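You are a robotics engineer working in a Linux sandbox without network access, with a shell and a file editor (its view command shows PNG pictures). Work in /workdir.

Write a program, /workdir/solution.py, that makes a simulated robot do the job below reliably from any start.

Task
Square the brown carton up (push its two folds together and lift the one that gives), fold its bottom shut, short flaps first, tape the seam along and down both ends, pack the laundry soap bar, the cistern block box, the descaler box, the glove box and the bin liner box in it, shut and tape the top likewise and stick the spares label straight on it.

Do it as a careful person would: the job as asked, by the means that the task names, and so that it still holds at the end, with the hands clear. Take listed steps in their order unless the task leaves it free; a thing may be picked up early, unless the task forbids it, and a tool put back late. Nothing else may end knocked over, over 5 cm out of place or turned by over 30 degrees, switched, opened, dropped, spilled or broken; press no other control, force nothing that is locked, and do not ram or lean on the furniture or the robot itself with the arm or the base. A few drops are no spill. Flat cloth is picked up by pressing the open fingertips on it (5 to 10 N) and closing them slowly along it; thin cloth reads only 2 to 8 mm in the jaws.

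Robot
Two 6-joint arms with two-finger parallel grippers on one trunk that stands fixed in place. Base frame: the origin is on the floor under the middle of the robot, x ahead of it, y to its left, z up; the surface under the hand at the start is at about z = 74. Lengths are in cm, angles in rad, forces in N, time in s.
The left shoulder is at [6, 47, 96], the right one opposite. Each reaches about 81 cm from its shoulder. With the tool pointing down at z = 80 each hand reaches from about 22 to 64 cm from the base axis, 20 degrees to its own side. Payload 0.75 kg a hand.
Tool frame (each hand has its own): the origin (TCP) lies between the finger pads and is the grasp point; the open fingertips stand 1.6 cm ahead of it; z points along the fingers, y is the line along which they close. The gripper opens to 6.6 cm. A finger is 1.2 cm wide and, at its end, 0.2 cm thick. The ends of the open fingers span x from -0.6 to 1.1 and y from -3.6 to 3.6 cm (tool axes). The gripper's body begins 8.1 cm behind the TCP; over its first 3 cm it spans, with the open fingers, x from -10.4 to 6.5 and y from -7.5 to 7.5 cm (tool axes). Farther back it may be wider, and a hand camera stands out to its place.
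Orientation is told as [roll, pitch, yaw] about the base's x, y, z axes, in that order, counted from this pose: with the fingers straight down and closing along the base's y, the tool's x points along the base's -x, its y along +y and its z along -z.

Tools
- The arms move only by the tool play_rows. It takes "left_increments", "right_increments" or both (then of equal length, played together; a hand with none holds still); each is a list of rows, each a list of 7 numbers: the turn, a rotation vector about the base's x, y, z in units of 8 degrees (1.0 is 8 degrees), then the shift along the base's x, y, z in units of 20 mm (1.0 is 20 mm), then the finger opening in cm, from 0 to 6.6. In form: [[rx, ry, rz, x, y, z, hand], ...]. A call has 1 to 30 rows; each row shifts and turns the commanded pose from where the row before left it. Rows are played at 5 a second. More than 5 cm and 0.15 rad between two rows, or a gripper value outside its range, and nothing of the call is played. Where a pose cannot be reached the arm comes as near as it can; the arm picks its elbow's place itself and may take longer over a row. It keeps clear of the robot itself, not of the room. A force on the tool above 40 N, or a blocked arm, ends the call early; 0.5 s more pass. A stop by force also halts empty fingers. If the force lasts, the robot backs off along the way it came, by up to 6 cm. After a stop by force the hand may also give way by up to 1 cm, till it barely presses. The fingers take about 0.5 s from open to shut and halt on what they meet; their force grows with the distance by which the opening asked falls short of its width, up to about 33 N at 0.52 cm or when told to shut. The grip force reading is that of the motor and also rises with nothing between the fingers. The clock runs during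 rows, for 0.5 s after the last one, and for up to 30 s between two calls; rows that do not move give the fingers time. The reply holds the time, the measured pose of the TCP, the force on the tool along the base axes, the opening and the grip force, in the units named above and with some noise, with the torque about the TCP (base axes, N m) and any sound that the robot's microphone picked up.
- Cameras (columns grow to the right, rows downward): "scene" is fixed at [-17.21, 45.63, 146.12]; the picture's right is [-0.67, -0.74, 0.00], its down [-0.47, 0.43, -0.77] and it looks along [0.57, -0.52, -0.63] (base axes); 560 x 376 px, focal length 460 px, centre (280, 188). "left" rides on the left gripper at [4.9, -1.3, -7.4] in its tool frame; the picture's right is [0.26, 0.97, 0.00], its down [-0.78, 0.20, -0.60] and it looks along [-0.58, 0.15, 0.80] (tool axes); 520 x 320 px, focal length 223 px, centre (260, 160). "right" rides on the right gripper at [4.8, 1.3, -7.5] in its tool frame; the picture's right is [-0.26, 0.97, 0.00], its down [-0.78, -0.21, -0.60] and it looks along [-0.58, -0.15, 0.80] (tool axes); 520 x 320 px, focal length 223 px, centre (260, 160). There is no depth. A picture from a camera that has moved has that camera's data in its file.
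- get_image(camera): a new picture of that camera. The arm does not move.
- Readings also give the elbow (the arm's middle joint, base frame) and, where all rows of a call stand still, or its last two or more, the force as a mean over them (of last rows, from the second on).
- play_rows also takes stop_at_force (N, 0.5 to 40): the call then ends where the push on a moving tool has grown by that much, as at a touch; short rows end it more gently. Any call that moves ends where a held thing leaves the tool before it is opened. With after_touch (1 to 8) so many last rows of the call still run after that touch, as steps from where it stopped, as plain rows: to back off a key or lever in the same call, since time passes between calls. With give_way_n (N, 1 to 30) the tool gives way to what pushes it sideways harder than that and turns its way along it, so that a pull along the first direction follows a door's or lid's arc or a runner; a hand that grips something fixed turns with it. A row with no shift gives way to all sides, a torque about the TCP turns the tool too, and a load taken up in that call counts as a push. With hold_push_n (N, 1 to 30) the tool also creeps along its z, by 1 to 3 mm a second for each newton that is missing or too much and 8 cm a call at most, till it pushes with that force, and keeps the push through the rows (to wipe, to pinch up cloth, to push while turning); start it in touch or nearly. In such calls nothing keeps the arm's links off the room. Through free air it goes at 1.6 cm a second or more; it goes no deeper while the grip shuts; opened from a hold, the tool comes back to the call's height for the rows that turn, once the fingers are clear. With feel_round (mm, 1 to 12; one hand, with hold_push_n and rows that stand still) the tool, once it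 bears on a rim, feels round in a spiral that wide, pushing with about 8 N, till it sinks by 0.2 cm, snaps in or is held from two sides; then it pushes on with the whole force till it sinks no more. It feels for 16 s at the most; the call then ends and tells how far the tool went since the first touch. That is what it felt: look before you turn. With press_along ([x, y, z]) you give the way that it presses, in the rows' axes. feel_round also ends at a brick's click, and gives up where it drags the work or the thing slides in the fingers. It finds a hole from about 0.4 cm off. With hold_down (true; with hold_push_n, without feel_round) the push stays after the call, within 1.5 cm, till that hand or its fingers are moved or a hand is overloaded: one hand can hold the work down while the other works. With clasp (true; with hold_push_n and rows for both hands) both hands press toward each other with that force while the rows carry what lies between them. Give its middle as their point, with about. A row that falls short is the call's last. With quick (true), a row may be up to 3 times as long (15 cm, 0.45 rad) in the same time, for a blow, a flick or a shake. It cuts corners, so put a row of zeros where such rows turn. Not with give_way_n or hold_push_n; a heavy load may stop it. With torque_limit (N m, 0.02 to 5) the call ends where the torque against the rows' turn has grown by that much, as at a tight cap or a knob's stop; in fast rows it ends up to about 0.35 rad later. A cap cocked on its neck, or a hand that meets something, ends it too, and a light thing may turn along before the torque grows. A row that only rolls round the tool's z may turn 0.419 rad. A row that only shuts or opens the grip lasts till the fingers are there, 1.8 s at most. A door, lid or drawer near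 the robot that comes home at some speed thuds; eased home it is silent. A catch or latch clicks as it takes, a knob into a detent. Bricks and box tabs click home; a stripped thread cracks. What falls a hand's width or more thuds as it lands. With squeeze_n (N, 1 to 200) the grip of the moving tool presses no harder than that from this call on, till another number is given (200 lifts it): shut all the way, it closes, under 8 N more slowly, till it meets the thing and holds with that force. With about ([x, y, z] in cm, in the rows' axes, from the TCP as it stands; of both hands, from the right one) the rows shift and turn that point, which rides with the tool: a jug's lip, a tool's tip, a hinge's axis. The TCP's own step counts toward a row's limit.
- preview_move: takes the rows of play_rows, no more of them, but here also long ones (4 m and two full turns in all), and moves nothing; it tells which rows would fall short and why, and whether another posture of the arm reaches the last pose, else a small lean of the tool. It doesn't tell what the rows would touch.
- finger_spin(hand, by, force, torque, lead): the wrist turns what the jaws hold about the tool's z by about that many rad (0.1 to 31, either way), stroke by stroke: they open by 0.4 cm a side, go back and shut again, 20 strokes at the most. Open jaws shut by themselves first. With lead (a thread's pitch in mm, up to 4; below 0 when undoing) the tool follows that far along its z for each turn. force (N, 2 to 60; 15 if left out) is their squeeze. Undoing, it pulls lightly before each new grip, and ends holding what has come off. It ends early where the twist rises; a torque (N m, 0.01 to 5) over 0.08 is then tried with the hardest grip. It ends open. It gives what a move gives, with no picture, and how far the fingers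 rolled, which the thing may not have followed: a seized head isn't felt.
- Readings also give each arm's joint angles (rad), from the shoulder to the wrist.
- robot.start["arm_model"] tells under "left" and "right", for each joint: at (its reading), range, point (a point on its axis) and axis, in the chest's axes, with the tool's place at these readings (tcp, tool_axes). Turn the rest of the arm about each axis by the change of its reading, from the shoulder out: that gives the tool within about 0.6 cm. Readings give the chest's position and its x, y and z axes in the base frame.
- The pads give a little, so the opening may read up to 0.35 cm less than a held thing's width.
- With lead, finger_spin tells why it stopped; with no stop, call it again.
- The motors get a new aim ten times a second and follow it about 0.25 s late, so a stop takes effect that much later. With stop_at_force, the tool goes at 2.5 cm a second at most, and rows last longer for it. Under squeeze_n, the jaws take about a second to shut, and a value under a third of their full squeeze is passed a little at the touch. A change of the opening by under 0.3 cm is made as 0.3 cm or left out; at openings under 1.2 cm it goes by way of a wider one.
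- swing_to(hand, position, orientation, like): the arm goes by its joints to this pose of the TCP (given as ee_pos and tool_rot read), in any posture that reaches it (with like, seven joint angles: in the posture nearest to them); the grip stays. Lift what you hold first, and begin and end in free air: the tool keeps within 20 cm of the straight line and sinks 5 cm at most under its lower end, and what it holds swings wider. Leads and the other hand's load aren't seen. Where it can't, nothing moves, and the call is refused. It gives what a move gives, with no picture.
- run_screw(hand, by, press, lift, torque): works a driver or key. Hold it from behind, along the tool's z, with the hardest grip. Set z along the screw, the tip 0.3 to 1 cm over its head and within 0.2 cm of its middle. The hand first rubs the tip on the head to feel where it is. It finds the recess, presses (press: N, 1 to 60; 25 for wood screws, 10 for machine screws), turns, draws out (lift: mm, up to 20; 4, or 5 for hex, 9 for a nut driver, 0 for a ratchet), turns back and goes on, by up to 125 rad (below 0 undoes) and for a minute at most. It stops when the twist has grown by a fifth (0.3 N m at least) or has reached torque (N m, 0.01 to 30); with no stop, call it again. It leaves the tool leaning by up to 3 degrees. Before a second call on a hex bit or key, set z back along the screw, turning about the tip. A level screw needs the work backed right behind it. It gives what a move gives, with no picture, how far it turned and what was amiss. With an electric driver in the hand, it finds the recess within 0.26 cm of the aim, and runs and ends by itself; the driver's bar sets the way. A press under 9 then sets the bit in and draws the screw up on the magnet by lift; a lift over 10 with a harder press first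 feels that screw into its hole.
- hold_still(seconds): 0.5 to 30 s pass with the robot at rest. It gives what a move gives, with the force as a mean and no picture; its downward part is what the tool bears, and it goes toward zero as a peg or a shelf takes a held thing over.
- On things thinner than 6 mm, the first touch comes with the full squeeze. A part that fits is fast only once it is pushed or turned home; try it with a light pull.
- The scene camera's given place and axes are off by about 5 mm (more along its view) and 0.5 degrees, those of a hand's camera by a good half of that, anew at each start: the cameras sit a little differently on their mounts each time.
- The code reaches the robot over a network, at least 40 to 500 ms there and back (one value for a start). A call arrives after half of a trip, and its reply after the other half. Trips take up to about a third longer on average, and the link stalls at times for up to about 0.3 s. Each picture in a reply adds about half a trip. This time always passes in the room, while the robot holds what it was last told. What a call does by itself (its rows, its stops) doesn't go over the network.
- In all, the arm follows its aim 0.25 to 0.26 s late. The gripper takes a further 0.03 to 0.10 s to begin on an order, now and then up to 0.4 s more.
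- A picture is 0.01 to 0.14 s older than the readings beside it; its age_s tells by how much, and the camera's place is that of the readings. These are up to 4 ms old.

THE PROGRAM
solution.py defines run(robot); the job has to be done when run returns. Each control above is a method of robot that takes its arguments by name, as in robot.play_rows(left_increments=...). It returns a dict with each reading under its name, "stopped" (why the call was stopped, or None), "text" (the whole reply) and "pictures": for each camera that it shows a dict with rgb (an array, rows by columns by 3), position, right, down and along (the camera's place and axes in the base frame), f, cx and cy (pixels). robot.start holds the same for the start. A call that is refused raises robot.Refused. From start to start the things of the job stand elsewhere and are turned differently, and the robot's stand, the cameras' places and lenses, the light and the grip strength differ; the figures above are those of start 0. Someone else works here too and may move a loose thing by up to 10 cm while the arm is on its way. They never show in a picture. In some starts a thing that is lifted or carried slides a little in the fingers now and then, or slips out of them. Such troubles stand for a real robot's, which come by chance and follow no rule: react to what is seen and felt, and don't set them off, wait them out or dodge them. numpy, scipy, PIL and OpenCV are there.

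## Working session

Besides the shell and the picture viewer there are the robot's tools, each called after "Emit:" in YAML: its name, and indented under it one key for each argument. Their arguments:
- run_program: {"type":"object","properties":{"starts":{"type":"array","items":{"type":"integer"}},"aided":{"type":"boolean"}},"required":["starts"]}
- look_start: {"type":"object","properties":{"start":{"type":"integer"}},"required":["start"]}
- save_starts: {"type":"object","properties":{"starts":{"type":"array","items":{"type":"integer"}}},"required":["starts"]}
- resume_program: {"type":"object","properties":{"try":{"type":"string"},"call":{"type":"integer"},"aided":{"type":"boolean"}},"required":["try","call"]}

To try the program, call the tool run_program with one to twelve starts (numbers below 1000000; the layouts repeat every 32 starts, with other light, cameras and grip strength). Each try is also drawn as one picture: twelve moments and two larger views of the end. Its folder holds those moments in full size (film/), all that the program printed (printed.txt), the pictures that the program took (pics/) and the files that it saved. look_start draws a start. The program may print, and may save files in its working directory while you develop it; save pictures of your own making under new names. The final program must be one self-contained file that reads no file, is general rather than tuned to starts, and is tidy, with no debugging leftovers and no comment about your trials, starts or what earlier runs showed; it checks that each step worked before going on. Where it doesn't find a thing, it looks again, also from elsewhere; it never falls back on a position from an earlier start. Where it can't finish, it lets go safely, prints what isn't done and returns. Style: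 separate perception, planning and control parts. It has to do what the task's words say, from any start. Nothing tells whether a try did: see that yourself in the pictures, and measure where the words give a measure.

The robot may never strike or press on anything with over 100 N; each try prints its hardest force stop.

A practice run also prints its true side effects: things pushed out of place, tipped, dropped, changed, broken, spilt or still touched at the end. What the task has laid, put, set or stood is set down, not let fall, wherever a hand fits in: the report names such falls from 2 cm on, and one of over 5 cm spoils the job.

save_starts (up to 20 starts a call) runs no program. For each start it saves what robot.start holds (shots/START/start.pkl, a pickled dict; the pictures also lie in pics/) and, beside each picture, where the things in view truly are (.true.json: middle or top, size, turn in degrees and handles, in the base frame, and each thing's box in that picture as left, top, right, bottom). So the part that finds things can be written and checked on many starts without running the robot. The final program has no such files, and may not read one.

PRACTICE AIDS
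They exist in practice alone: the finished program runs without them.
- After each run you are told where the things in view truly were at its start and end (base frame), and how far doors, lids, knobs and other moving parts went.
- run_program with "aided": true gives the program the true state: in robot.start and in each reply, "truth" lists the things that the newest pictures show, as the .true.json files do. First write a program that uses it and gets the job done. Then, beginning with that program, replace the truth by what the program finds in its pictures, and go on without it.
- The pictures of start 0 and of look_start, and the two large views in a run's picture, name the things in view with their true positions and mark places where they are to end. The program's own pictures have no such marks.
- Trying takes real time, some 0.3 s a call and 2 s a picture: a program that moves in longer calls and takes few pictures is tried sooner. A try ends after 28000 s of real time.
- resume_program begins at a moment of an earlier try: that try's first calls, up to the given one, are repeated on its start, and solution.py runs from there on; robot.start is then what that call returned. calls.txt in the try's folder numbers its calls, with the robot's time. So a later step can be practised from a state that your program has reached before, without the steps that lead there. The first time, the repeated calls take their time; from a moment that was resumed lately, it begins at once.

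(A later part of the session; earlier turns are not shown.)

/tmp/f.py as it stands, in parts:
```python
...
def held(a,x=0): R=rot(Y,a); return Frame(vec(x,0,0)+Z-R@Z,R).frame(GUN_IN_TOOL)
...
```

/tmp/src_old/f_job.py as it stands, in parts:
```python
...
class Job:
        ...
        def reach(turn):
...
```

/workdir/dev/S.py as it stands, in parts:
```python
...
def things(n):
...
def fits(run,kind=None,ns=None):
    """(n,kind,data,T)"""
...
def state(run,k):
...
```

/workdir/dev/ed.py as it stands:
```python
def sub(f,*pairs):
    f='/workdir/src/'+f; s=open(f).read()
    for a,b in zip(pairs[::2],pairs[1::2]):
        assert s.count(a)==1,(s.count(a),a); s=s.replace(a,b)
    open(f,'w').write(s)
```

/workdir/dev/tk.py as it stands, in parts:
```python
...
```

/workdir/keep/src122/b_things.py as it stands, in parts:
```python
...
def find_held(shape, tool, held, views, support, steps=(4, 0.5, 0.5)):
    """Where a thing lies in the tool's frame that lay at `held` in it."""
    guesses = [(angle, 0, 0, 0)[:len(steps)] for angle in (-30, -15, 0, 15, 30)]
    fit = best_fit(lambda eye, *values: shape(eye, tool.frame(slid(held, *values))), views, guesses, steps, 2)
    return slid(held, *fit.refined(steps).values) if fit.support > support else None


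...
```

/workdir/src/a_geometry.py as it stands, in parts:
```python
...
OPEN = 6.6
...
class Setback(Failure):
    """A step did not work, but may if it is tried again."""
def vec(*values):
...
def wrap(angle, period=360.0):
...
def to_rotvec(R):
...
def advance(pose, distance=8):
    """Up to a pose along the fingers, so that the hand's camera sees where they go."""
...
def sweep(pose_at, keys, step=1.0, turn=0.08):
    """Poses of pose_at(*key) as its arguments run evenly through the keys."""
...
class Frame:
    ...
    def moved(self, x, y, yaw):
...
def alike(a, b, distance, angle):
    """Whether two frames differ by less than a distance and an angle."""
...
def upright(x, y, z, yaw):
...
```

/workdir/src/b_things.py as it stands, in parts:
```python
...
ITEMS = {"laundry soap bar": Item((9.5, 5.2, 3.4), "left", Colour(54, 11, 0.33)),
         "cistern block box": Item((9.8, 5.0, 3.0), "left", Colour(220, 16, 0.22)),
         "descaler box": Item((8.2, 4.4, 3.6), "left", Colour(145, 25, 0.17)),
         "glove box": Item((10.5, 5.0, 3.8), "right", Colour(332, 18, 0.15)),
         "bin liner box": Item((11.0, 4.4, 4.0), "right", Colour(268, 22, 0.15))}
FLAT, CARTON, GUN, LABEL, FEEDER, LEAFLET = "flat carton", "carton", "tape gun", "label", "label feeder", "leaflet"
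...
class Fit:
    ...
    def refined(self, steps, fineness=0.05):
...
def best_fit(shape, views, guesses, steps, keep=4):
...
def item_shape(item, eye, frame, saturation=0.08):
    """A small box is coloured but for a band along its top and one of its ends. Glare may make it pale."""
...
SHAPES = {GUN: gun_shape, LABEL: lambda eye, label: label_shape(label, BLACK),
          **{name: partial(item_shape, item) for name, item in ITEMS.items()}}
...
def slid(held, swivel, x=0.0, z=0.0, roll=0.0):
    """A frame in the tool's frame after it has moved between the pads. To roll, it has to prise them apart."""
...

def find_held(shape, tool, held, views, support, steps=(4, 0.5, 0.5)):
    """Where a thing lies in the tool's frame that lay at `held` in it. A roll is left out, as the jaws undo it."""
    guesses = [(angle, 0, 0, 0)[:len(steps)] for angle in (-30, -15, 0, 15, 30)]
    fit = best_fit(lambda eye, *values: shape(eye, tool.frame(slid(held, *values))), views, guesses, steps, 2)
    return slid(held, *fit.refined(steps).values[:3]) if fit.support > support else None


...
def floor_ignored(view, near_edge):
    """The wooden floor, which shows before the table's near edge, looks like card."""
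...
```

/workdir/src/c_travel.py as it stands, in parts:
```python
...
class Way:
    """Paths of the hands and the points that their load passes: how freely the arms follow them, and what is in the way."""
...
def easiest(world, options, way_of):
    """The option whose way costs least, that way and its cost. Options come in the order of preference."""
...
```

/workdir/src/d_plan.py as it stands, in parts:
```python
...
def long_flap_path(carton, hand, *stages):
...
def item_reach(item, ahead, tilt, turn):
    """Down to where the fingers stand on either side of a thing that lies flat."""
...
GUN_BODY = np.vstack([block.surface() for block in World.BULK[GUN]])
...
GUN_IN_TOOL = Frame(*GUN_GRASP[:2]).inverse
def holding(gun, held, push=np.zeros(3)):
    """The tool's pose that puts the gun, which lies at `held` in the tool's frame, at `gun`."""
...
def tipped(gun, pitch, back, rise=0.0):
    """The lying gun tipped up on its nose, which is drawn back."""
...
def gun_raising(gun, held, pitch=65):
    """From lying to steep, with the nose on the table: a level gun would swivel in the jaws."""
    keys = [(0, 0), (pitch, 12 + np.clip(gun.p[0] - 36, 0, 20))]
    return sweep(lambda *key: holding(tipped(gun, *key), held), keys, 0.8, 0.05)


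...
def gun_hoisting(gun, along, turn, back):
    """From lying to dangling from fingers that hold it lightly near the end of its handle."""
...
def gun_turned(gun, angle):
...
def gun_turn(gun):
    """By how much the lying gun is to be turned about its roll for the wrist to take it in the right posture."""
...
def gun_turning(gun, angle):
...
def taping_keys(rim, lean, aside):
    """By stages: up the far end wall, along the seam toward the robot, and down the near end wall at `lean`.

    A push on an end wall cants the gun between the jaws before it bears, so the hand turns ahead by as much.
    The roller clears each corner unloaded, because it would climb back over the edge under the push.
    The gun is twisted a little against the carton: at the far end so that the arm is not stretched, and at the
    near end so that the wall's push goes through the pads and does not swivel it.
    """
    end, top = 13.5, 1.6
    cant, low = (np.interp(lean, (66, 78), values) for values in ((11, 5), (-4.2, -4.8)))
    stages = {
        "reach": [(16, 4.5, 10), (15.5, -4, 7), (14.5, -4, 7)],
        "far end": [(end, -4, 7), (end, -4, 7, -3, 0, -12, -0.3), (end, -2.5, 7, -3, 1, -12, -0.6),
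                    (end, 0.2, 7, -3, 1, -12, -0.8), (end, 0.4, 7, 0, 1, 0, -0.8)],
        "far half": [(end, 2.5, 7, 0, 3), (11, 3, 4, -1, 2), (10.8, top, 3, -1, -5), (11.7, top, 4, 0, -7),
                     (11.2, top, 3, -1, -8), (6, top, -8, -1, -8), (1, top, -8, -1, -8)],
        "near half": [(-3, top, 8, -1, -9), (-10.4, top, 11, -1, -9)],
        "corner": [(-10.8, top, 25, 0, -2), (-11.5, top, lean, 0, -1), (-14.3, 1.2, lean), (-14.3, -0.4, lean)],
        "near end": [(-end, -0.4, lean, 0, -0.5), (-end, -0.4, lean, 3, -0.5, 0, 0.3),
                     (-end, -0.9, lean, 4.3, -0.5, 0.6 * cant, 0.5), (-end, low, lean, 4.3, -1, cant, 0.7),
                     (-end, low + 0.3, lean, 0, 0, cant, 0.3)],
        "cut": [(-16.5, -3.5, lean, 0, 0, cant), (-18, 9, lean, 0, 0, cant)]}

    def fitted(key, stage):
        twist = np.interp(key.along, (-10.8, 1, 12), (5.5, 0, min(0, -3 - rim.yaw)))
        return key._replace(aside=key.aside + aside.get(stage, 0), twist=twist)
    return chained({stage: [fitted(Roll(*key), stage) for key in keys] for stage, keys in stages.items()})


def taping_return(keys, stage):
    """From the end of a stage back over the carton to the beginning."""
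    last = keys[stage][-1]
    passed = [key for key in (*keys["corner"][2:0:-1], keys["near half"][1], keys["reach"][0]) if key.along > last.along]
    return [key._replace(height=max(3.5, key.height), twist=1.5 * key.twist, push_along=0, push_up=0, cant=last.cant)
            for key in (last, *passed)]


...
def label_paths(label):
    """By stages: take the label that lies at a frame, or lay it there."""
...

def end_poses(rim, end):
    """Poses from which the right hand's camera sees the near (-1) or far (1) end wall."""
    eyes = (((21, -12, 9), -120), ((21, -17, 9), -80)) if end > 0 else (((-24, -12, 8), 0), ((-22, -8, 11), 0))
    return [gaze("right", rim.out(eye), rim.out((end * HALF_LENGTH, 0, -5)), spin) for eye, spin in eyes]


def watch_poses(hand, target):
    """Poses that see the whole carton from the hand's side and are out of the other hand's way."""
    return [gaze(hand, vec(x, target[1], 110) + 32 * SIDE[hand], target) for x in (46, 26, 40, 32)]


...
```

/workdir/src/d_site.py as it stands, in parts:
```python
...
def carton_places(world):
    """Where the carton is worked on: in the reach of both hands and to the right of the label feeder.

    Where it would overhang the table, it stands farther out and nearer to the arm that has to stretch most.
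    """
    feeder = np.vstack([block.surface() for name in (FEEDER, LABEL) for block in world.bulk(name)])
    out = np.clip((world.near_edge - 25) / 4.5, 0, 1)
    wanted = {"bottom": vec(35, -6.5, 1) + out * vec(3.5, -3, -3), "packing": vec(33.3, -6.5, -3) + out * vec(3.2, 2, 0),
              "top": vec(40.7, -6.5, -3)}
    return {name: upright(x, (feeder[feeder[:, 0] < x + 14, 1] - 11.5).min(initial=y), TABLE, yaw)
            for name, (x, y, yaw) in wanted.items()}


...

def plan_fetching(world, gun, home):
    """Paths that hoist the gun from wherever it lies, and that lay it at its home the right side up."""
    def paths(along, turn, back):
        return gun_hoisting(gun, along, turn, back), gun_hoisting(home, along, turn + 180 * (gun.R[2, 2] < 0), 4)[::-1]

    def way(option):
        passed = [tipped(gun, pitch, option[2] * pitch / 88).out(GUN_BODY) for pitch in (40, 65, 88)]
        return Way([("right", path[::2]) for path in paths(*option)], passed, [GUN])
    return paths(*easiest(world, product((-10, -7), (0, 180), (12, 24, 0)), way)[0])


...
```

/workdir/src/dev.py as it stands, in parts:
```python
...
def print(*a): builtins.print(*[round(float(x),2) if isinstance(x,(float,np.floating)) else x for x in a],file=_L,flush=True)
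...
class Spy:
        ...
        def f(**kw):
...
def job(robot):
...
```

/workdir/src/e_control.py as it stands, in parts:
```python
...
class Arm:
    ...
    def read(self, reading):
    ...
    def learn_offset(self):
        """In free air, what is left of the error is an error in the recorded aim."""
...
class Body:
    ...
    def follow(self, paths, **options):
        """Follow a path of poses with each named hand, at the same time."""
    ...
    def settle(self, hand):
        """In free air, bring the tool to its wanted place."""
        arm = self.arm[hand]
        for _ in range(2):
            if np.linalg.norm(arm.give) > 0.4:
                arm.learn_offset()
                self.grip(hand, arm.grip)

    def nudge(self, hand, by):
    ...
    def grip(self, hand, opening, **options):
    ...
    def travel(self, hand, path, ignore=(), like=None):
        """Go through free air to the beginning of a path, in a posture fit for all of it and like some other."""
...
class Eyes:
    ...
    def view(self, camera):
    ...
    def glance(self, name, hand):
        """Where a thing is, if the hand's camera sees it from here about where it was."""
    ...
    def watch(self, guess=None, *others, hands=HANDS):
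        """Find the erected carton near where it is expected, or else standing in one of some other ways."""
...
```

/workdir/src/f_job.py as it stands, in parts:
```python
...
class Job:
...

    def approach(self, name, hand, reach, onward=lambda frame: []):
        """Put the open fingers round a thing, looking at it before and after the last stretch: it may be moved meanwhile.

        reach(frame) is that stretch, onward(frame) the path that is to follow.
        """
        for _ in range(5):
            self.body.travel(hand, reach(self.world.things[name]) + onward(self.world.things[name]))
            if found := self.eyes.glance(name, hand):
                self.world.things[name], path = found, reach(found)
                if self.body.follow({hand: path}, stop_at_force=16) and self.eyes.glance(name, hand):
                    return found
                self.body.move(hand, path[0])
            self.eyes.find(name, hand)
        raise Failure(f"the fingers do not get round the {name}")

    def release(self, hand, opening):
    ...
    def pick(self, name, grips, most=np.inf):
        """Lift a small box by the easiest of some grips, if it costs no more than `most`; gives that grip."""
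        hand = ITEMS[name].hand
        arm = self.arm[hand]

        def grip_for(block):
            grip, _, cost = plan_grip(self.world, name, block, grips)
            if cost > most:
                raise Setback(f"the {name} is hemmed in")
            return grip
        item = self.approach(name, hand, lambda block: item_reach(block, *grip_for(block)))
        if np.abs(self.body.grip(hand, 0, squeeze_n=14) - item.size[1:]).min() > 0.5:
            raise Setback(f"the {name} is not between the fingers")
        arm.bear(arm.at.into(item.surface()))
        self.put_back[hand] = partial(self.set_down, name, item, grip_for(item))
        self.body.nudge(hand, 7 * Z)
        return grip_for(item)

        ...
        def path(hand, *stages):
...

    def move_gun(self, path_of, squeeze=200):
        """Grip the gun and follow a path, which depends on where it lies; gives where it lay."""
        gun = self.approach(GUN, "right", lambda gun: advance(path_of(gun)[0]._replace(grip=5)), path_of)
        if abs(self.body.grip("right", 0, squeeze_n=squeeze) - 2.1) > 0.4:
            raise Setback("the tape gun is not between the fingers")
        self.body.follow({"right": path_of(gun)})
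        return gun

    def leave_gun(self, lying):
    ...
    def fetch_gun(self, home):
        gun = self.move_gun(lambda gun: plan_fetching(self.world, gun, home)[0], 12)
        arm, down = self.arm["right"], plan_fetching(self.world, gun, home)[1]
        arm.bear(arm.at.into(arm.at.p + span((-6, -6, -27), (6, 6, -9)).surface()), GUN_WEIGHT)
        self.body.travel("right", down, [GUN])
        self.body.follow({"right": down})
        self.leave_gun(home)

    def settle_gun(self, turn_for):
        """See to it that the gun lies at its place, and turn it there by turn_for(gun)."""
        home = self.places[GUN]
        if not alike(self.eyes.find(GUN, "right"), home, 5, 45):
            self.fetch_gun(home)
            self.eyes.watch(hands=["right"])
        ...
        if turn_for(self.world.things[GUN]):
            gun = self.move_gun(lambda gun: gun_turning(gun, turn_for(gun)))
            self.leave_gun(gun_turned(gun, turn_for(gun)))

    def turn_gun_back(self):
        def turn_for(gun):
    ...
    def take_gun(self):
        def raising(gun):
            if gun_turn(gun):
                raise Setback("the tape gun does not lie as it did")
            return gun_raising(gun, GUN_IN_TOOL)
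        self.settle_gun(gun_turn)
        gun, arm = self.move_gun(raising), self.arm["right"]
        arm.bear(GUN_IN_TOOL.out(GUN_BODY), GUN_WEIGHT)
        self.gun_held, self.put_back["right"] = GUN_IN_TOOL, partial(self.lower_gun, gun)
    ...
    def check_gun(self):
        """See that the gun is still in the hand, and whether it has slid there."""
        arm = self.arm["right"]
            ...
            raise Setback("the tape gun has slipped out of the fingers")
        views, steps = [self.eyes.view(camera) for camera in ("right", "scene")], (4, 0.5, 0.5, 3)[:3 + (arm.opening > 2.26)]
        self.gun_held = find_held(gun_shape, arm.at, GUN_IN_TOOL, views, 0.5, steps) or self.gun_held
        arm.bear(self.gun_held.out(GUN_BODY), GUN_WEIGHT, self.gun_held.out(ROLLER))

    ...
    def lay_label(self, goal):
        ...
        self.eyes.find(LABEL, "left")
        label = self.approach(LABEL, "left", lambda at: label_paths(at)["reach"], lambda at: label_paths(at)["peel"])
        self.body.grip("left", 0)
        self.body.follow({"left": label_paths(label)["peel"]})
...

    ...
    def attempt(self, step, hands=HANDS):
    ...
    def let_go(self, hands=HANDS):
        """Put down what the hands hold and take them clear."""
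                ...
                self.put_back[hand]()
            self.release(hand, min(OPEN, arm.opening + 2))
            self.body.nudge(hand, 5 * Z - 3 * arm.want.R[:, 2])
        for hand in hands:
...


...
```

View /workdir/v/a.png

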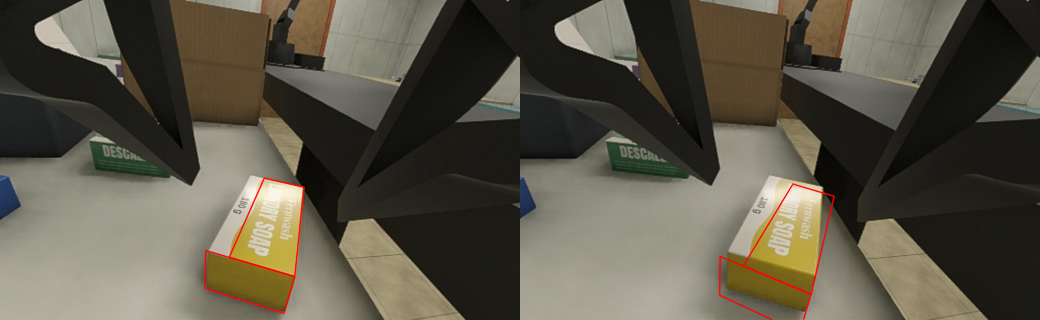

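```bash
cd /workdir; export OMP_NUM_THREADS=1; grep -n "^def floor_ignored" -A12 src/*.py | cut -d- -f3-; sed -n '/^class Fit/,/^def best_fit/p' src/b_perception.py; grep -n "^def best_fit" -A8 src/b_perception.py;  grep -n "def mask" -B1 -A14 src/b_perception.py | head -40; python3 - <<'E'
exec(open('/workdir/dev/S.py').read())
J,T=state('145_start73',385); name='laundry soap bar'
for n,k,(V,o,frame),T in fits('145_start73','near laundry',[405,412,419,426,433]):
    for W in (V,[floor_ignored(V[0],J.world.near_edge)]):
        fit = best_fit(lambda eye, *values: SHAPES[name](eye, frame.moved(*values)), W, [(0, 0, 0)], (0.8, 0.8, 4)); print(n,fit.values,round(fit.support,2),end=' | ')
    print()
E
```

```text
src/b_things.py:266:def floor_ignored(view, near_edge):
    """The wooden floor, which shows before the table's near edge, looks like card."""
    pixels = np.dstack(np.indices(view.rgb.shape[:2])[::-1])
    past_edge = view.rays(pixels) @ np.cross(vec(near_edge + 1, 0, TABLE) - view.p, Y) > 0
    other = copy(view)
    other.known = {CARD: np.minimum(view.evidence(CARD), past_edge)}
    return other


def find_carton(guesses, views):
    """The carton, standing on the same side as the one of some guesses that fits best."""
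    def rough(guess):
        places = [(x, y, 0, guess.shear) for x, y in product((-8, 0, 8), repeat=2)]
405 [ -0.41   0.97 -14.02] 0.87 | 405 [ -0.41   0.97 -14.02] 0.87 | 
412 [-0.19  0.78 -8.04] 0.87 | 412 [-0.19  0.78 -8.04] 0.87 | 
419 [ -0.35   0.98 -13.66] 0.85 | 419 [ -0.35   0.98 -13.66] 0.85 | 
426 [-0.17  0.76 -8.18] 0.87 | 426 [-0.17  0.76 -8.18] 0.87 | 
433 [-0.08  0.97 -6.21] 0.85 | 433 [-0.08  0.97 -6.21] 0.85 | 
```

```bash
cd /workdir; export OMP_NUM_THREADS=1; sed -n '/^class View/,/^def table_colour/p' src/b_perception.py | head -64; sed -n '/^class Fit/,/^def flat_shape/p' src/b_things.py | head -75; sed -n 9,12p src/b_things.py
```

```text
class View(Frame):
    """A picture, with its camera's place and axes (right, down, along)."""

    def __init__(self, name, picture, q):
        axes = np.column_stack([picture["right"], picture["down"], picture["along"]])
        super().__init__(picture["position"], Rotation.from_matrix(axes).as_matrix())
        self.name, self.q, self.given = name, q, Frame(self.p, self.R)
        self.rgb, self.f = np.asarray(picture["rgb"], np.uint8), picture["f"]
        self.centre = vec(picture["cx"], picture["cy"]) - 0.5
        self.hsv, self.known = None, {}

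    def project(self, points):
        local = self.into(points)
        return local[..., :2] / np.maximum(local[..., 2:], 0.1) * self.f + self.centre

    def rays(self, pixels):
        flat = (np.asarray(pixels, float) - self.centre) / self.f
        return np.concatenate([flat, np.ones_like(flat[..., :1])], -1) @ self.R.T

    def sample(self, image, points):
        """An image's values at a grid of points; zero outside the picture."""
        pixels = np.where(self.into(points)[..., 2:] > 2, self.project(points), -9).astype(np.float32)
        return cv2.remap(image, pixels, None, cv2.INTER_LINEAR)

    def balance(self, white):
        self.hsv = cv2.cvtColor((cv2.GaussianBlur(self.rgb, (0, 0), 0.8) / white).astype(np.float32), cv2.COLOR_RGB2HSV)
        return self

    def evidence(self, colour):
        """For each pixel: 1 if it has the colour, 0 if the black robot may hide it, else below 0."""
        if colour not in self.known:
            hue, saturation, light = cv2.split(self.hsv)
            has = (np.abs(wrap(hue - colour.hue)) <= colour.spread) & (saturation >= colour.saturation)
            dark = (light < 0.55) & (saturation * light < 0.12)
            has = cv2.morphologyEx(np.uint8(has & ~dark), cv2.MORPH_CLOSE, np.ones((7, 7)))
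            self.known[colour] = cv2.GaussianBlur(np.float32(np.where(has, 1, -AGAINST * ~dark)), (0, 0), 1.5)
        return self.known[colour]

    def ahead(self, points):
        """The corners of that part of a convex solid which is ahead of the camera."""
        depth = self.into(points)[:, 2:] - 1.5
        front = depth[:, 0] > 0
        cuts = [points[front] + (p - points[front]) * depth[front] / (depth[front] - d)
                for p, d in zip(points[~front], depth[~front])]
        return np.vstack([points[front], *cuts])

    def covered(self, colour, outlines):
        """The evidence in the pixels that convex outlines cover."""
        hulls = [self.project(points) for points in map(self.ahead, outlines) if len(points)]
        if not hulls:
            return np.zeros(0)
        corners = np.vstack(hulls)
        low, high = (np.clip(ends, 0, self.rgb.shape[1::-1]).astype(int) for ends in (corners.min(0), corners.max(0) + 2))
        if (low >= high).any():
            return np.zeros(0)
        canvas = np.zeros((high - low)[::-1], np.uint8)
        for hull in hulls:
            cv2.fillConvexPoly(canvas, cv2.convexHull(np.int32(16 * (hull - low))), 1, shift=4)
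        return self.evidence(colour)[low[1]:high[1], low[0]:high[0]][canvas.view(bool)]


class Calibration:
    """How the arms and cameras differ from their readings.

class Fit:
    """A shape laid over some views. shape(eye, *values) gives, by colour, the convex outlines seen from the eye."""

    def __init__(self, shape, views, values):
        self.shape, self.views, self.values = shape, views, vec(*values)
        self.pixels = np.concatenate([view.covered(*part) for view in views for part in shape(view.p, *values).items()])
        self.score = self.pixels.sum()

    @property
    def support(self):
        """The share of the shape's visible pixels that have its colour; low if hardly any are visible."""
        return np.count_nonzero(self.pixels > 0.2) / (np.count_nonzero(np.abs(self.pixels) > 0.2) + 60)

    def refined(self, steps, fineness=0.05):
        steps = vec(*steps)
        found = optimize.minimize(lambda u: -Fit(self.shape, self.views, self.values + u * steps).score, 0 * steps,
                                  method="Nelder-Mead", options={"initial_simplex": np.eye(len(steps) + 1, len(steps)),
                                                                 "xatol": fineness, "fatol": np.inf})
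        return Fit(self.shape, self.views, self.values + found.x * steps)


def best_fit(shape, views, guesses, steps, keep=4):
    def score(fit):
        return fit.score
    rough = sorted((Fit(shape, views, guess) for guess in guesses), key=score)[-keep:]
    return max((fit.refined(steps, 0.15) for fit in rough), key=score).refined(-0.5 * vec(*steps))


def steepness(view, points):
    return (view.p - points)[..., 2] / np.linalg.norm(view.p - points, axis=-1)


def survey_map(views, colour, height):
    """A grid at some height over the table, and each view's vote for a colour at its points."""
    points = grid(upright(0, 0, TABLE + height, 0), np.arange(12, 84, 0.5), np.arange(-84, 72, 0.5))
    return points, np.array([view.sample(view.evidence(colour), points) * steepness(view, points) ** 3 for view in views])


def patch(views, colour, height, width):
    """Where the views agree on a patch of some colour and width at some height over the table."""
    points, votes = survey_map(views, colour, height)
    share = np.maximum(votes, 0).sum(0) / (np.abs(votes).sum(0) + 1)
    middle, around = (ndimage.gaussian_filter(share, size * width, mode="constant") for size in (0.6, 2.4))
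    return points.reshape(-1, 3)[np.argmax(middle - 2 * around)]


def from_above(views, place):
    """The views that look down on a place most steeply."""
    least = 0.7 * max(steepness(view, place) for view in views)
    return [view for view in views if steepness(view, place) > least]


def item_shape(item, eye, frame, saturation=0.08):
    """A small box is coloured but for a band along its top and one of its ends. Glare may make it pale."""
    half, colour = vec(*item.size) / 2, item.colour._replace(saturation=saturation)
    faces = [(Z, (-1, -0.45, 1), (1, 1, 1)), (X, (1, -1, -1), (1, 1, 1)),
             (Y, (-1, 1, -1), (1, 1, 1)), (-Y, (-1, -1, -1), (1, -1, 1))]
    return {colour: [frame.out(half * corners(low, high)) for normal, low, high in faces if frame.into(eye) / half @ normal > 1]}


def find_item(name, views):
    def lying(x, y, yaw):
        return Block((x, y, TABLE + item.size[2] / 2), rot(Z, yaw), item.size)
    item = ITEMS[name]
    place = patch(views, item.colour, item.size[2], 5)
    guesses = [(*upright(*place, yaw).out(-0.5 * Y)[:2], yaw) for yaw in range(0, 360, 30)]
    fit = best_fit(lambda eye, *values: item_shape(item, eye, lying(*values)), from_above(views, place), guesses, (1, 1, 8), 8)
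    vivid = Fit(lambda eye: item_shape(item, eye, lying(*fit.values), item.colour.saturation), fit.views, ())
    return lying(*fit.values) if fit.support > 0.45 and vivid.support > 0.2 else None


def area_inside(carton, colour, view):
    """How many square cm of a colour a view shows in the open carton."""
    points = grid(carton, np.arange(-HALF_LENGTH, HALF_LENGTH, 0.5), np.arange(-HALF_WIDTH, HALF_WIDTH, 0.5)) - 1.5 * Z
    return np.count_nonzero(view.sample(view.evidence(colour), points) > 0.2) / 4
CARD, RED, TEAL = Colour(34, 11, 0.2), Colour(2, 12, 0.25), Colour(190, 14, 0.09)
COLOURED, BLACK = Colour(0, 180, 0.13), Colour(0, -1, 0)

Item = namedtuple("Item", "size hand colour")
```

```bash
cd /workdir; export OMP_NUM_THREADS=1; grep -n "^SHAPES" -A3 src/b_things.py; cat > /tmp/t.py <<'E'
exec(open('/workdir/dev/S.py').read())
out={}
for d in sorted(glob.glob(sys.argv[1])):
  for name in ITEMS:
    for n,k,(V,o,frame),T in fits(d[5:],'near '+name):
        t=upright(*T[name]['centre'],T[name]['yaw'])
        if np.linalg.norm(t.p-frame.p)>1.5: continue
        row=[]
        for s in (0.08,0.6*ITEMS[name].colour.saturation,ITEMS[name].colour.saturation):
            fit=best_fit(lambda eye,*v:item_shape(ITEMS[name],eye,frame.moved(*v),s),V,[(0,0,0)],(.8,.8,4)); f=frame.moved(*fit.values)
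            row.append((np.linalg.norm(fit.values[:2]),abs(wrap(f.yaw-t.yaw,180)),fit.support,fit.support>.5 and alike(frame,f,1.3,7)))
        out.setdefault(name,[]).append(row)
for name,A in out.items():
    A=np.array(A,float); print(name[:7],len(A),'shift95',np.percentile(A[:,:,0],95,axis=0),'yaw95',np.percentile(A[:,:,1],95,axis=0),'sup',A[:,:,2].min(0),'fail',(1-A[:,:,3]).sum(0))
E
python3 /tmp/t.py 'runs/145_*' & python3 /tmp/t.py 'runs/13[48]_*'; wait
```

```text
183:SHAPES = {GUN: gun_shape, LABEL: lambda eye, label: label_shape(label, BLACK),
184-          **{name: partial(item_shape, item) for name, item in ITEMS.items()}}
185-
186-
glove b 44 shift95 [0.32 0.32 0.31] yaw95 [1.55 1.63 1.5 ] sup [0.9  0.89 0.84] fail [0. 0. 0.]
laundry 45 shift95 [0.96 0.37 0.38] yaw95 [7.93 2.58 2.92] sup [0.78 0.62 0.41] fail [4. 0. 1.]
cistern 25 shift95 [0.29 0.32 0.36] yaw95 [1.1  0.99 1.04] sup [0.94 0.87 0.72] fail [0. 0. 0.]
descale 31 shift95 [0.44 0.43 0.45] yaw95 [1.2  1.53 2.02] sup [0.88 0.76 0.54] fail [0. 0. 0.]
bin lin 49 shift95 [0.32 0.32 0.35] yaw95 [1.04 0.98 0.97] sup [0.91 0.9  0.84] fail [0. 0. 0.]
laundry 90 shift95 [0.35 0.37 0.43] yaw95 [1.63 1.52 1.25] sup [0.7  0.6  0.59] fail [0. 0. 3.]
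cistern 48 shift95 [0.33 0.34 0.48] yaw95 [1.08 1.06 1.05] sup [0.93 0.83 0.68] fail [0. 0. 1.]
descale 58 shift95 [0.44 0.41 0.42] yaw95 [1.03 1.37 1.39] sup [0.72 0.62 0.44] fail [0. 0. 1.]
glove b 91 shift95 [0.29 0.31 0.34] yaw95 [1.38 1.48 1.44] sup [0.77 0.77 0.73] fail [0. 0. 0.]
bin lin 103 shift95 [0.55 0.54 0.51] yaw95 [1.06 1.04 0.93] sup [0.8  0.78 0.7 ] fail [0. 0. 0.]
```

```bash
cd /workdir; export OMP_NUM_THREADS=1; PYTHONPATH=dev python3 - <<'E'
from ed import sub
sub('b_things.py','''          **{name: partial(item_shape, item) for name, item in ITEMS.items()}}''','''          **{name: partial(item_shape, item, saturation=0.55 * item.colour.saturation) for name, item in ITEMS.items()}}''')
sub('e_control.py','''        arm = self.arm[hand]
        for _ in range(2):
            if np.linalg.norm(arm.give) > 0.4:
                arm.learn_offset()
                self.grip(hand, arm.grip)
''','''        arm = self.arm[hand]
        if np.linalg.norm(arm.give) > 3:
            raise Setback(f"the {hand} arm is held up on its way")
        arm.learn_offset()
        self.grip(hand, arm.grip)
''')
sub('d_site.py','"top": vec(40.7, -6.5, -3)}','"top": vec(39.8, -6.5, -3) + out * vec(0.7, -1.5, 0)}',
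'''def plan_fetching(world, gun, home):
    """Paths that hoist the gun from wherever it lies, and that lay it at its home the right side up."""
    def paths(along, turn, back):
        return gun_hoisting(gun, along, turn, back), gun_hoisting(home, along, turn + 180 * (gun.R[2, 2] < 0), 4)[::-1]

    def way(option):
        passed = [tipped(gun, pitch, option[2] * pitch / 88).out(GUN_BODY) for pitch in (40, 65, 88)]
        return Way([("right", path[::2]) for path in paths(*option)], passed, [GUN])
    return paths(*easiest(world, product((-10, -7), (0, 180), (12, 24, 0)), way)[0])
''','''def fetching_paths(gun, home, along, turn, back):
    """Paths that hoist the gun from wherever it lies, and that lay it at its home the right side up."""
    return gun_hoisting(gun, along, turn, back), gun_hoisting(home, along, turn + 180 * (gun.R[2, 2] < 0), 4)[::-1]


def plan_fetching(world, home, gun):
    def way(option):
        passed = [tipped(gun, pitch, option[2] * pitch / 88).out(GUN_BODY) for pitch in (40, 65, 88)]
        return Way([("right", path[::2]) for path in fetching_paths(gun, home, *option)], passed, [GUN])
    return easiest(world, product((-10, -7), (0, 180), (12, 24, 0)), way)[0]
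''')
sub('d_plan.py','''    keys = [(0, 0), (pitch, 12 + np.clip(gun.p[0] - 36, 0, 20))]
    return sweep(lambda *key: holding(tipped(gun, *key), held), keys, 0.8, 0.05)
''','''    swivel = np.degrees(to_rotvec(held.R @ GUN_IN_TOOL.R.T)[1])
    keys = [(-swivel, 0, 0), (0, pitch, 12 + np.clip(gun.p[0] - 36, 0, 20))]
    return sweep(lambda undone, *key: holding(tipped(gun, *key), slid(held, undone)), keys, 0.8, 0.05)
''','''    """From lying to steep, with the nose on the table: a level gun would swivel in the jaws."""''','''    """From lying to steep, with the nose on the table: a level gun would swivel in the jaws, and a swivelled one turns back."""''',
'"reach": [(16, 4.5, 10), (15.5, -4, 7), (14.5, -4, 7)]','"reach": [(16, 4.5, 14), (15.3, -4, 8), (14.5, -4, 7)]',
'''    return [key._replace(height=max(3.5, key.height), twist=1.5 * key.twist, push_along=0, push_up=0, cant=last.cant)
            for key in (last, *passed)]''','''    return [key._replace(height=max(3.5, key.height), twist=1.5 * key.twist, push_along=0, push_up=0,
                         cant=last.cant * (key.lean > 20)) for key in (last, *passed)]''')
sub('f_job.py','''    def approach(self, name, hand, reach, onward=lambda frame: []):
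        """Put the open fingers round a thing, looking at it before and after the last stretch: it may be moved meanwhile.

        reach(frame) is that stretch, onward(frame) the path that is to follow.
        """
        for _ in range(5):
            self.body.travel(hand, reach(self.world.things[name]) + onward(self.world.things[name]))
            if found := self.eyes.glance(name, hand):
                self.world.things[name], path = found, reach(found)
                if self.body.follow({hand: path}, stop_at_force=16) and self.eyes.glance(name, hand):
                    return found
''','''    def approach(self, name, hand, paths, choose=lambda frame: None):
        """Put the open fingers round a thing, looking at it before and after the last stretch: it may be moved meanwhile.

        paths(frame, choose(frame)) are that stretch and the path that is to follow. Gives the frame and the choice.
        """
        for _ in range(5):
            choice = choose(self.world.things[name])
            self.body.travel(hand, sum(paths(self.world.things[name], choice), []))
            if found := self.eyes.glance(name, hand):
                self.world.things[name], path = found, paths(found, choice)[0]
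                if self.body.follow({hand: path}, stop_at_force=16) and self.eyes.glance(name, hand):
                    return found, choice
''',
'''        item = self.approach(name, hand, lambda block: item_reach(block, *grip_for(block)))
''','''        item, chosen = self.approach(name, hand, lambda block, grip: [item_reach(block, *grip)], grip_for)
''','''partial(self.set_down, name, item, grip_for(item))
        self.body.nudge(hand, 7 * Z)
        return grip_for(item)''','''partial(self.set_down, name, item, chosen)
        self.body.nudge(hand, 7 * Z)
        return chosen''',
'''    def move_gun(self, path_of, squeeze=200):
        """Grip the gun and follow a path, which depends on where it lies; gives where it lay."""
        gun = self.approach(GUN, "right", lambda gun: advance(path_of(gun)[0]._replace(grip=5)), path_of)
''','''    def move_gun(self, path_of, choose, squeeze=200):
        """Grip the gun and follow path_of(gun, choose(gun)); gives where it lay and the choice."""
        def paths(*given):
            return advance(path_of(*given)[0]._replace(grip=5)), path_of(*given)
        gun, choice = self.approach(GUN, "right", paths, choose)
''','''        self.body.follow({"right": path_of(gun)})
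        return gun
''','''        self.body.follow({"right": path_of(gun, choice)})
        return gun, choice
''','''        gun = self.move_gun(lambda gun: plan_fetching(self.world, gun, home)[0], 12)
        arm, down = self.arm["right"], plan_fetching(self.world, gun, home)[1]
''','''        gun, how = self.move_gun(lambda gun, how: gun_hoisting(gun, *how), partial(plan_fetching, self.world, home), 12)
        arm, down = self.arm["right"], fetching_paths(gun, home, *how)[1]
''','''            gun = self.move_gun(lambda gun: gun_turning(gun, turn_for(gun)))
            self.leave_gun(gun_turned(gun, turn_for(gun)))
''','''            self.leave_gun(gun_turned(*self.move_gun(gun_turning, turn_for)))
''','''        def raising(gun):
            if gun_turn(gun):
                raise Setback("the tape gun does not lie as it did")
            return gun_raising(gun, GUN_IN_TOOL)
        self.settle_gun(gun_turn)
        gun, arm = self.move_gun(raising), self.arm["right"]
''','''        def hold_for(gun):
            if gun_turn(gun):
                raise Setback("the tape gun does not lie as it did")
            return GUN_IN_TOOL
        self.settle_gun(gun_turn)
        gun, arm = self.move_gun(gun_raising, hold_for)[0], self.arm["right"]
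''','''        label = self.approach(LABEL, "left", lambda at: label_paths(at)["reach"], lambda at: label_paths(at)["peel"])
''','''        label = self.approach(LABEL, "left", lambda at, _: (label_paths(at)["reach"], label_paths(at)["peel"]))[0]
''','''            self.release(hand, min(OPEN, arm.opening + 2))
''','''            self.release(hand, arm.grip if arm.push.any() else min(OPEN, arm.opening + 2))
''')
E
sed -n '/^def long_flap_keys/,/^def long_flap_path/p' src/d_plan.py; python3 dev/tk.py | cut -c1-200 | grep -c "NONE\|\['"; grep -n "plan_fetching" dev/*.py | head
```

```text
def long_flap_keys(hand, begun):
    """By stages, for a flap that is folded in by `begun`.

    The flap is drawn over by its edge under some pressure, which keeps the light carton from sliding.
    A finger that slid on the flap would drag the carton, so it changes its hold only above the sprung-back flap.
    """
    def by_edge(angle, down=0):
        return 8.3, angle, 26, 2.5, OPEN, down

    def by_tip(angle, down=0, radius=5.5):
        return radius, angle, 40, 0, 2, down
    clear = (9.5, 32, 40, 0, 2)
    drawn = [(8.3, 0, 10, 2.5, 2), (8.3, 0, 10, 2.5, 2, 10), (8.3, 10, 10, 2.5, 2, 10, 2), (8.3, 25, 12, 2.5, 2, 6, 1),
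             (8.3, 42, 15, 2.5, 2, 4), (8.3, 58, 20, 2.5, 2, 3)]
    stages = {
        "draw": [(12, 0, 10, 2.5, 2)] + [key for key in drawn if key[1] > min(begun, 55) - 15],
        "crease": [(8.3, 58, 20, 2.5, 2, 3), (8.3, 70, 26, 2.5, 2, 2), by_edge(82, 2), by_edge(90, 6)],
        "hold": [by_edge(90, 6), by_edge(38), clear, by_tip(35), by_tip(90), by_tip(90, 6)],
        "both": [by_tip(90, 6), by_tip(35), clear, by_edge(38), by_edge(90), by_edge(90, 7)],
        "aside": [by_edge(90, 7), by_edge(65), (4, 40, 30, 0, 0), (3.5, 90, 30, 0, 0), (3.5, 90, 30, 0, 0, 9)]}
    along = -5.5 if hand == "left" else 6.0
    return {stage: [(along, *key, 0, 0)[:8] for key in keys] for stage, keys in stages.items()}


def long_flap_path(carton, hand, *stages):
0
```

```bash
cd /workdir; export OMP_NUM_THREADS=1; PYTHONPATH=dev python3 - <<'E'
from ed import sub
sub('b_things.py','''def find_held(shape, tool, held, views, support, steps=(4, 0.5, 0.5)):
    """Where a thing lies in the tool's frame that lay at `held` in it. A roll is left out, as the jaws undo it."""
    guesses = [(angle, 0, 0, 0)[:len(steps)] for angle in (-30, -15, 0, 15, 30)]
''','''def find_held(shape, tool, held, views, support):
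    """Where a thing lies in the tool's frame that lay at `held` in it."""
    guesses, steps = [(angle, 0, 0) for angle in (-30, -15, 0, 15, 30)], (4, 0.5, 0.5)
''','fit.refined(steps).values[:3])','fit.refined(steps).values)')
sub('f_job.py','''        views, steps = [self.eyes.view(camera) for camera in ("right", "scene")], (4, 0.5, 0.5, 3)[:3 + (arm.opening > 2.26)]
        self.gun_held = find_held(gun_shape, arm.at, GUN_IN_TOOL, views, 0.5, steps) or self.gun_held
''','''        if arm.opening < 2.25:
            views = [self.eyes.view(camera) for camera in ("right", "scene")]
            self.gun_held = find_held(gun_shape, arm.at, GUN_IN_TOOL, views, 0.5) or self.gun_held
''','''"""See that the gun is still in the hand, and whether it has slid there."""''','''"""See that the gun is still in the hand and, unless it is canted between the jaws, whether it has slid there."""''')
s=open('src/d_plan.py').read(); a=s.index('def end_poses'); b=s.index('def watch_poses'); e=s[a:b]; open('src/d_plan.py','w').write(s[:a]+s[b:]); open('src/dev.py','a').write(e)
E
grep -n "lay_gun" runs/145_start75/log.txt; dev/b 145_start75 255 <<'E'
def run(robot):
    J=job(robot); J.let_go(['right']); J.eyes.watch(hands=['right'])
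    J.attempt(partial(J.tape_seam,78,[long_flap_path(J.world.things[CARTON], "left", "aside")]),['right'])
    J.let_go()
E
```

```text
49:256 lay_gunno state
```

Emit:
resume_program:
  try: "145_start75"
  call: 255
  aided: true

```text
start 75: the program ran to its end; ended at 726 s after 5 calls; force stops 0; side effects: sp carton back bottom is still touched; sp carton front bottom is still touched; picture: runs/146_start75/film.png
truly, at the start (base frame, cm): brown carton middle [33.5, -2.5, 74.2], turned -90.0 degrees; laundry soap bar middle [38.3, 36.6, 75.7], turned -145.0 degrees; brown carton inside top [28.8, -2.5, 82.8], turned -90.0 degrees; cistern block box middle [28.0, 20.3, 75.5], turned 158.0 degrees; descaler box middle [23.7, 40.1, 75.8], turned 36.0 degrees; glove box middle [25.0, -37.8, 75.9], turned 1.0 degrees; bin liner box middle [40.8, -34.4, 76.0], turned -179.0 degrees; spares label middle [42.0, 23.0, 81.5], turned -90.0 degrees; brown carton back wall middle [33.5, -19.5, 75.2], turned to 178.0 degrees (shut 90.0, open 0.0); brown carton left wall middle [33.5, 1.0, 74.9], turned to 2.0 degrees (shut 90.0, open 0.0); brown carton front top flap middle [43.1, -2.5, 74.2], turned to 0.0 degrees (shut 90.0, open 0.0); brown carton left top flap middle [42.7, 1.0, 74.9], turned to 0.0 degrees (shut 90.0, open 0.0); brown carton back top flap middle [43.1, -19.5, 75.2], turned to 0.0 degrees (shut 90.0, open 0.0); brown carton front bottom flap middle [23.9, -2.5, 74.2], turned to 0.0 degrees (shut 90.0, open 0.0); brown carton left bottom flap middle [24.3, 1.0, 74.9], turned to 0.0 degrees (shut 90.0, open 0.0); brown carton back bottom flap middle [23.9, -19.5, 75.2], turned to 0.0 degrees (shut 90.0, open 0.0)
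truly, at the end (base frame, cm): brown carton middle [34.2, 3.2, 87.9], turned -177.0 degrees; laundry soap bar middle [38.3, 36.6, 75.7], turned -145.0 degrees; brown carton inside top [34.6, -5.5, 92.6], turned -177.0 degrees; cistern block box middle [28.0, 20.3, 75.5], turned 158.0 degrees; descaler box middle [23.7, 40.1, 75.8], turned 36.0 degrees; glove box middle [25.0, -37.8, 75.9], turned 1.0 degrees; bin liner box middle [54.1, -41.9, 76.0], turned 156.0 degrees; spares label middle [42.0, 23.0, 81.5], turned -90.0 degrees; brown carton right bottom flap middle [26.5, -6.0, 92.8], turned to 90.0 degrees (shut 90.0, open 0.0); brown carton back bottom flap middle [34.3, -9.9, 93.2], turned to 90.3 degrees (shut 90.0, open 0.0); brown carton front bottom flap middle [34.4, -1.1, 93.3], turned to 89.3 degrees (shut 90.0, open 0.0); brown carton right wall middle [22.2, -6.1, 87.9], turned to 88.0 degrees (shut 90.0, open 0.0); brown carton back wall middle [34.5, -14.2, 87.9], turned to 92.0 degrees (shut 90.0, open 0.0); brown carton right top flap middle [22.2, -6.1, 78.7], turned to -0.0 degrees (shut 90.0, open 0.0); brown carton left wall middle [46.5, -4.9, 87.9], turned to 88.0 degrees (shut 90.0, open 0.0); brown carton back top flap middle [34.5, -14.2, 78.3], turned to 0.1 degrees (shut 90.0, open 0.0)
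truly, parts that move: brown carton back wall turns from 90 (shut) to 0 (open) degrees: 178 at the start, 45 to 178 on the way, 92 at the end; brown carton left wall turns from 90 (shut) to 0 (open) degrees: 2 at the start, 2 to 135 on the way, 88 at the end; brown carton front top flap turns from 90 (shut) to 0 (open) degrees: 0 at the start, 0 to 2.7 on the way, 2 at the end; brown carton left top flap turns from 90 (shut) to 0 (open) degrees: 0 at the start, 0 to 0 on the way, 0 at the end; brown carton back top flap turns from 90 (shut) to 0 (open) degrees: 0 at the start, -0.1 to 1.8 on the way, 0.1 at the end; brown carton front bottom flap turns from 90 (shut) to 0 (open) degrees: 0 at the start, -0.5 to 90.3 on the way, 89.3 at the end; brown carton left bottom flap turns from 90 (shut) to 0 (open) degrees: 0 at the start, 0 to 139.3 on the way, 90 at the end; brown carton back bottom flap turns from 90 (shut) to 0 (open) degrees: 0 at the start, -0.5 to 90.3 on the way, 90.3 at the end
```

```bash
cd /workdir; dev/l
```

```text
/workdir/runs/146_start75 260 726.3 s play_rows
  ! 256 ['heard: thud']
EXC KeyError('carton') [('run', 2562), ('watch', 1893)]
```

```bash
cd /workdir; dev/b k 145_start75 256
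```

```text
(no output)
```

Emit:
resume_program:
  try: "145_start75"
  call: 256
  aided: true

```text
start 75: the program ran to its end; ended at 965 s after 87 calls; force stops 0; side effects: none; picture: runs/147_start75/film.png
truly, at the start (base frame, cm): brown carton middle [33.5, -2.5, 74.2], turned -90.0 degrees; laundry soap bar middle [38.3, 36.6, 75.7], turned -145.0 degrees; brown carton inside top [28.8, -2.5, 82.8], turned -90.0 degrees; cistern block box middle [28.0, 20.3, 75.5], turned 158.0 degrees; descaler box middle [23.7, 40.1, 75.8], turned 36.0 degrees; glove box middle [25.0, -37.8, 75.9], turned 1.0 degrees; bin liner box middle [40.8, -34.4, 76.0], turned -179.0 degrees; spares label middle [42.0, 23.0, 81.5], turned -90.0 degrees; brown carton back wall middle [33.5, -19.5, 75.2], turned to 178.0 degrees (shut 90.0, open 0.0); brown carton left wall middle [33.5, 1.0, 74.9], turned to 2.0 degrees (shut 90.0, open 0.0); brown carton front top flap middle [43.1, -2.5, 74.2], turned to 0.0 degrees (shut 90.0, open 0.0); brown carton left top flap middle [42.7, 1.0, 74.9], turned to 0.0 degrees (shut 90.0, open 0.0); brown carton back top flap middle [43.1, -19.5, 75.2], turned to 0.0 degrees (shut 90.0, open 0.0); brown carton front bottom flap middle [23.9, -2.5, 74.2], turned to 0.0 degrees (shut 90.0, open 0.0); brown carton left bottom flap middle [24.3, 1.0, 74.9], turned to 0.0 degrees (shut 90.0, open 0.0); brown carton back bottom flap middle [23.9, -19.5, 75.2], turned to 0.0 degrees (shut 90.0, open 0.0)
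truly, at the end (base frame, cm): brown carton middle [34.3, 3.3, 87.9], turned -177.0 degrees; laundry soap bar middle [38.3, 36.6, 75.7], turned -145.0 degrees; brown carton inside top [34.8, -5.3, 92.6], turned -177.0 degrees; cistern block box middle [28.0, 20.3, 75.5], turned 158.0 degrees; descaler box middle [23.7, 40.1, 75.8], turned 36.0 degrees; glove box middle [25.0, -37.8, 75.9], turned 1.0 degrees; bin liner box middle [54.1, -41.9, 76.0], turned 156.0 degrees; spares label middle [42.0, 23.0, 81.5], turned -90.0 degrees; red tape gun middle [36.7, -50.9, 76.9], turned 22.0 degrees; brown carton back wall middle [34.8, -14.0, 87.9], turned to 92.0 degrees (shut 90.0, open 0.0); brown carton back bottom flap middle [34.5, -9.7, 93.2], turned to 90.2 degrees (shut 90.0, open 0.0); label feeder middle [44.6, 23.0, 77.7], turned -90.0 degrees; brown carton back top flap middle [34.7, -14.0, 78.3], turned to 0.4 degrees (shut 90.0, open 0.0); brown carton right bottom flap middle [26.7, -5.9, 92.8], turned to 89.9 degrees (shut 90.0, open 0.0); brown carton right wall middle [22.4, -6.0, 87.9], turned to 88.0 degrees (shut 90.0, open 0.0)
truly, parts that move: brown carton back wall turns from 90 (shut) to 0 (open) degrees: 178 at the start, 92 to 178 on the way, 92 at the end; brown carton left wall turns from 90 (shut) to 0 (open) degrees: 2 at the start, 2 to 88 on the way, 88 at the end; brown carton front top flap turns from 90 (shut) to 0 (open) degrees: 0 at the start, 0 to 2.2 on the way, 1.7 at the end; brown carton left top flap turns from 90 (shut) to 0 (open) degrees: 0 at the start, 0 to 0 on the way, 0 at the end; brown carton back top flap turns from 90 (shut) to 0 (open) degrees: 0 at the start, 0 to 0.4 on the way, 0.4 at the end; brown carton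 front bottom flap turns from 90 (shut) to 0 (open) degrees: 0 at the start, 0 to 89.5 on the way, 89.5 at the end; brown carton left bottom flap turns from 90 (shut) to 0 (open) degrees: 0 at the start, 0 to 90 on the way, 90 at the end; brown carton back bottom flap turns from 90 (shut) to 0 (open) degrees: 0 at the start, 0 to 90.3 on the way, 90.2 at the end
```

```bash
cd /workdir; dev/l
```

```text
/workdir/runs/147_start75 343 965.2 s play_rows
257 lay_gun
   h 265 (([1.9, 0. , 0. ]), -9)
   c 278 3 (34.5 -5.9 5) sh-3 [90 90 89 90] e[ 0.  -0.5 -0.2] y-177.0 bb90 fb89 lb90 rb90 lw88
278 tape_seam 78
278 take_gun
278 settle_gun
   r 302 14.5 0  [14.3 -0.  -4.4] [14.2 -0.  -4.6] 0.4
   r 303 13.5 3  [13.5 -0.8  0.3] [13.6  0.3 -0.3] 0.1
   r 307 1 4  [ 0.9 -0.   1.7] [0.7 0.  1.6] 0.1
   r 310 -10.4 6  [-10.9   0.    1.7] [-11.2   0.1   1.5] 0.5
   r 314 -14.3 0  [-14.4  -0.1  -0.3] [-14.2  -1.   -0.5] 0.2
   r 317 -13.5 2  [-13.4   0.4  -3.5] [-14.1  -0.8  -5.5] 0.3
   r 320 -18 -1 snap [-17.6   0.1  10.8] [-18.1  -1.4   8.9] 0.5
324 lay_gun
```

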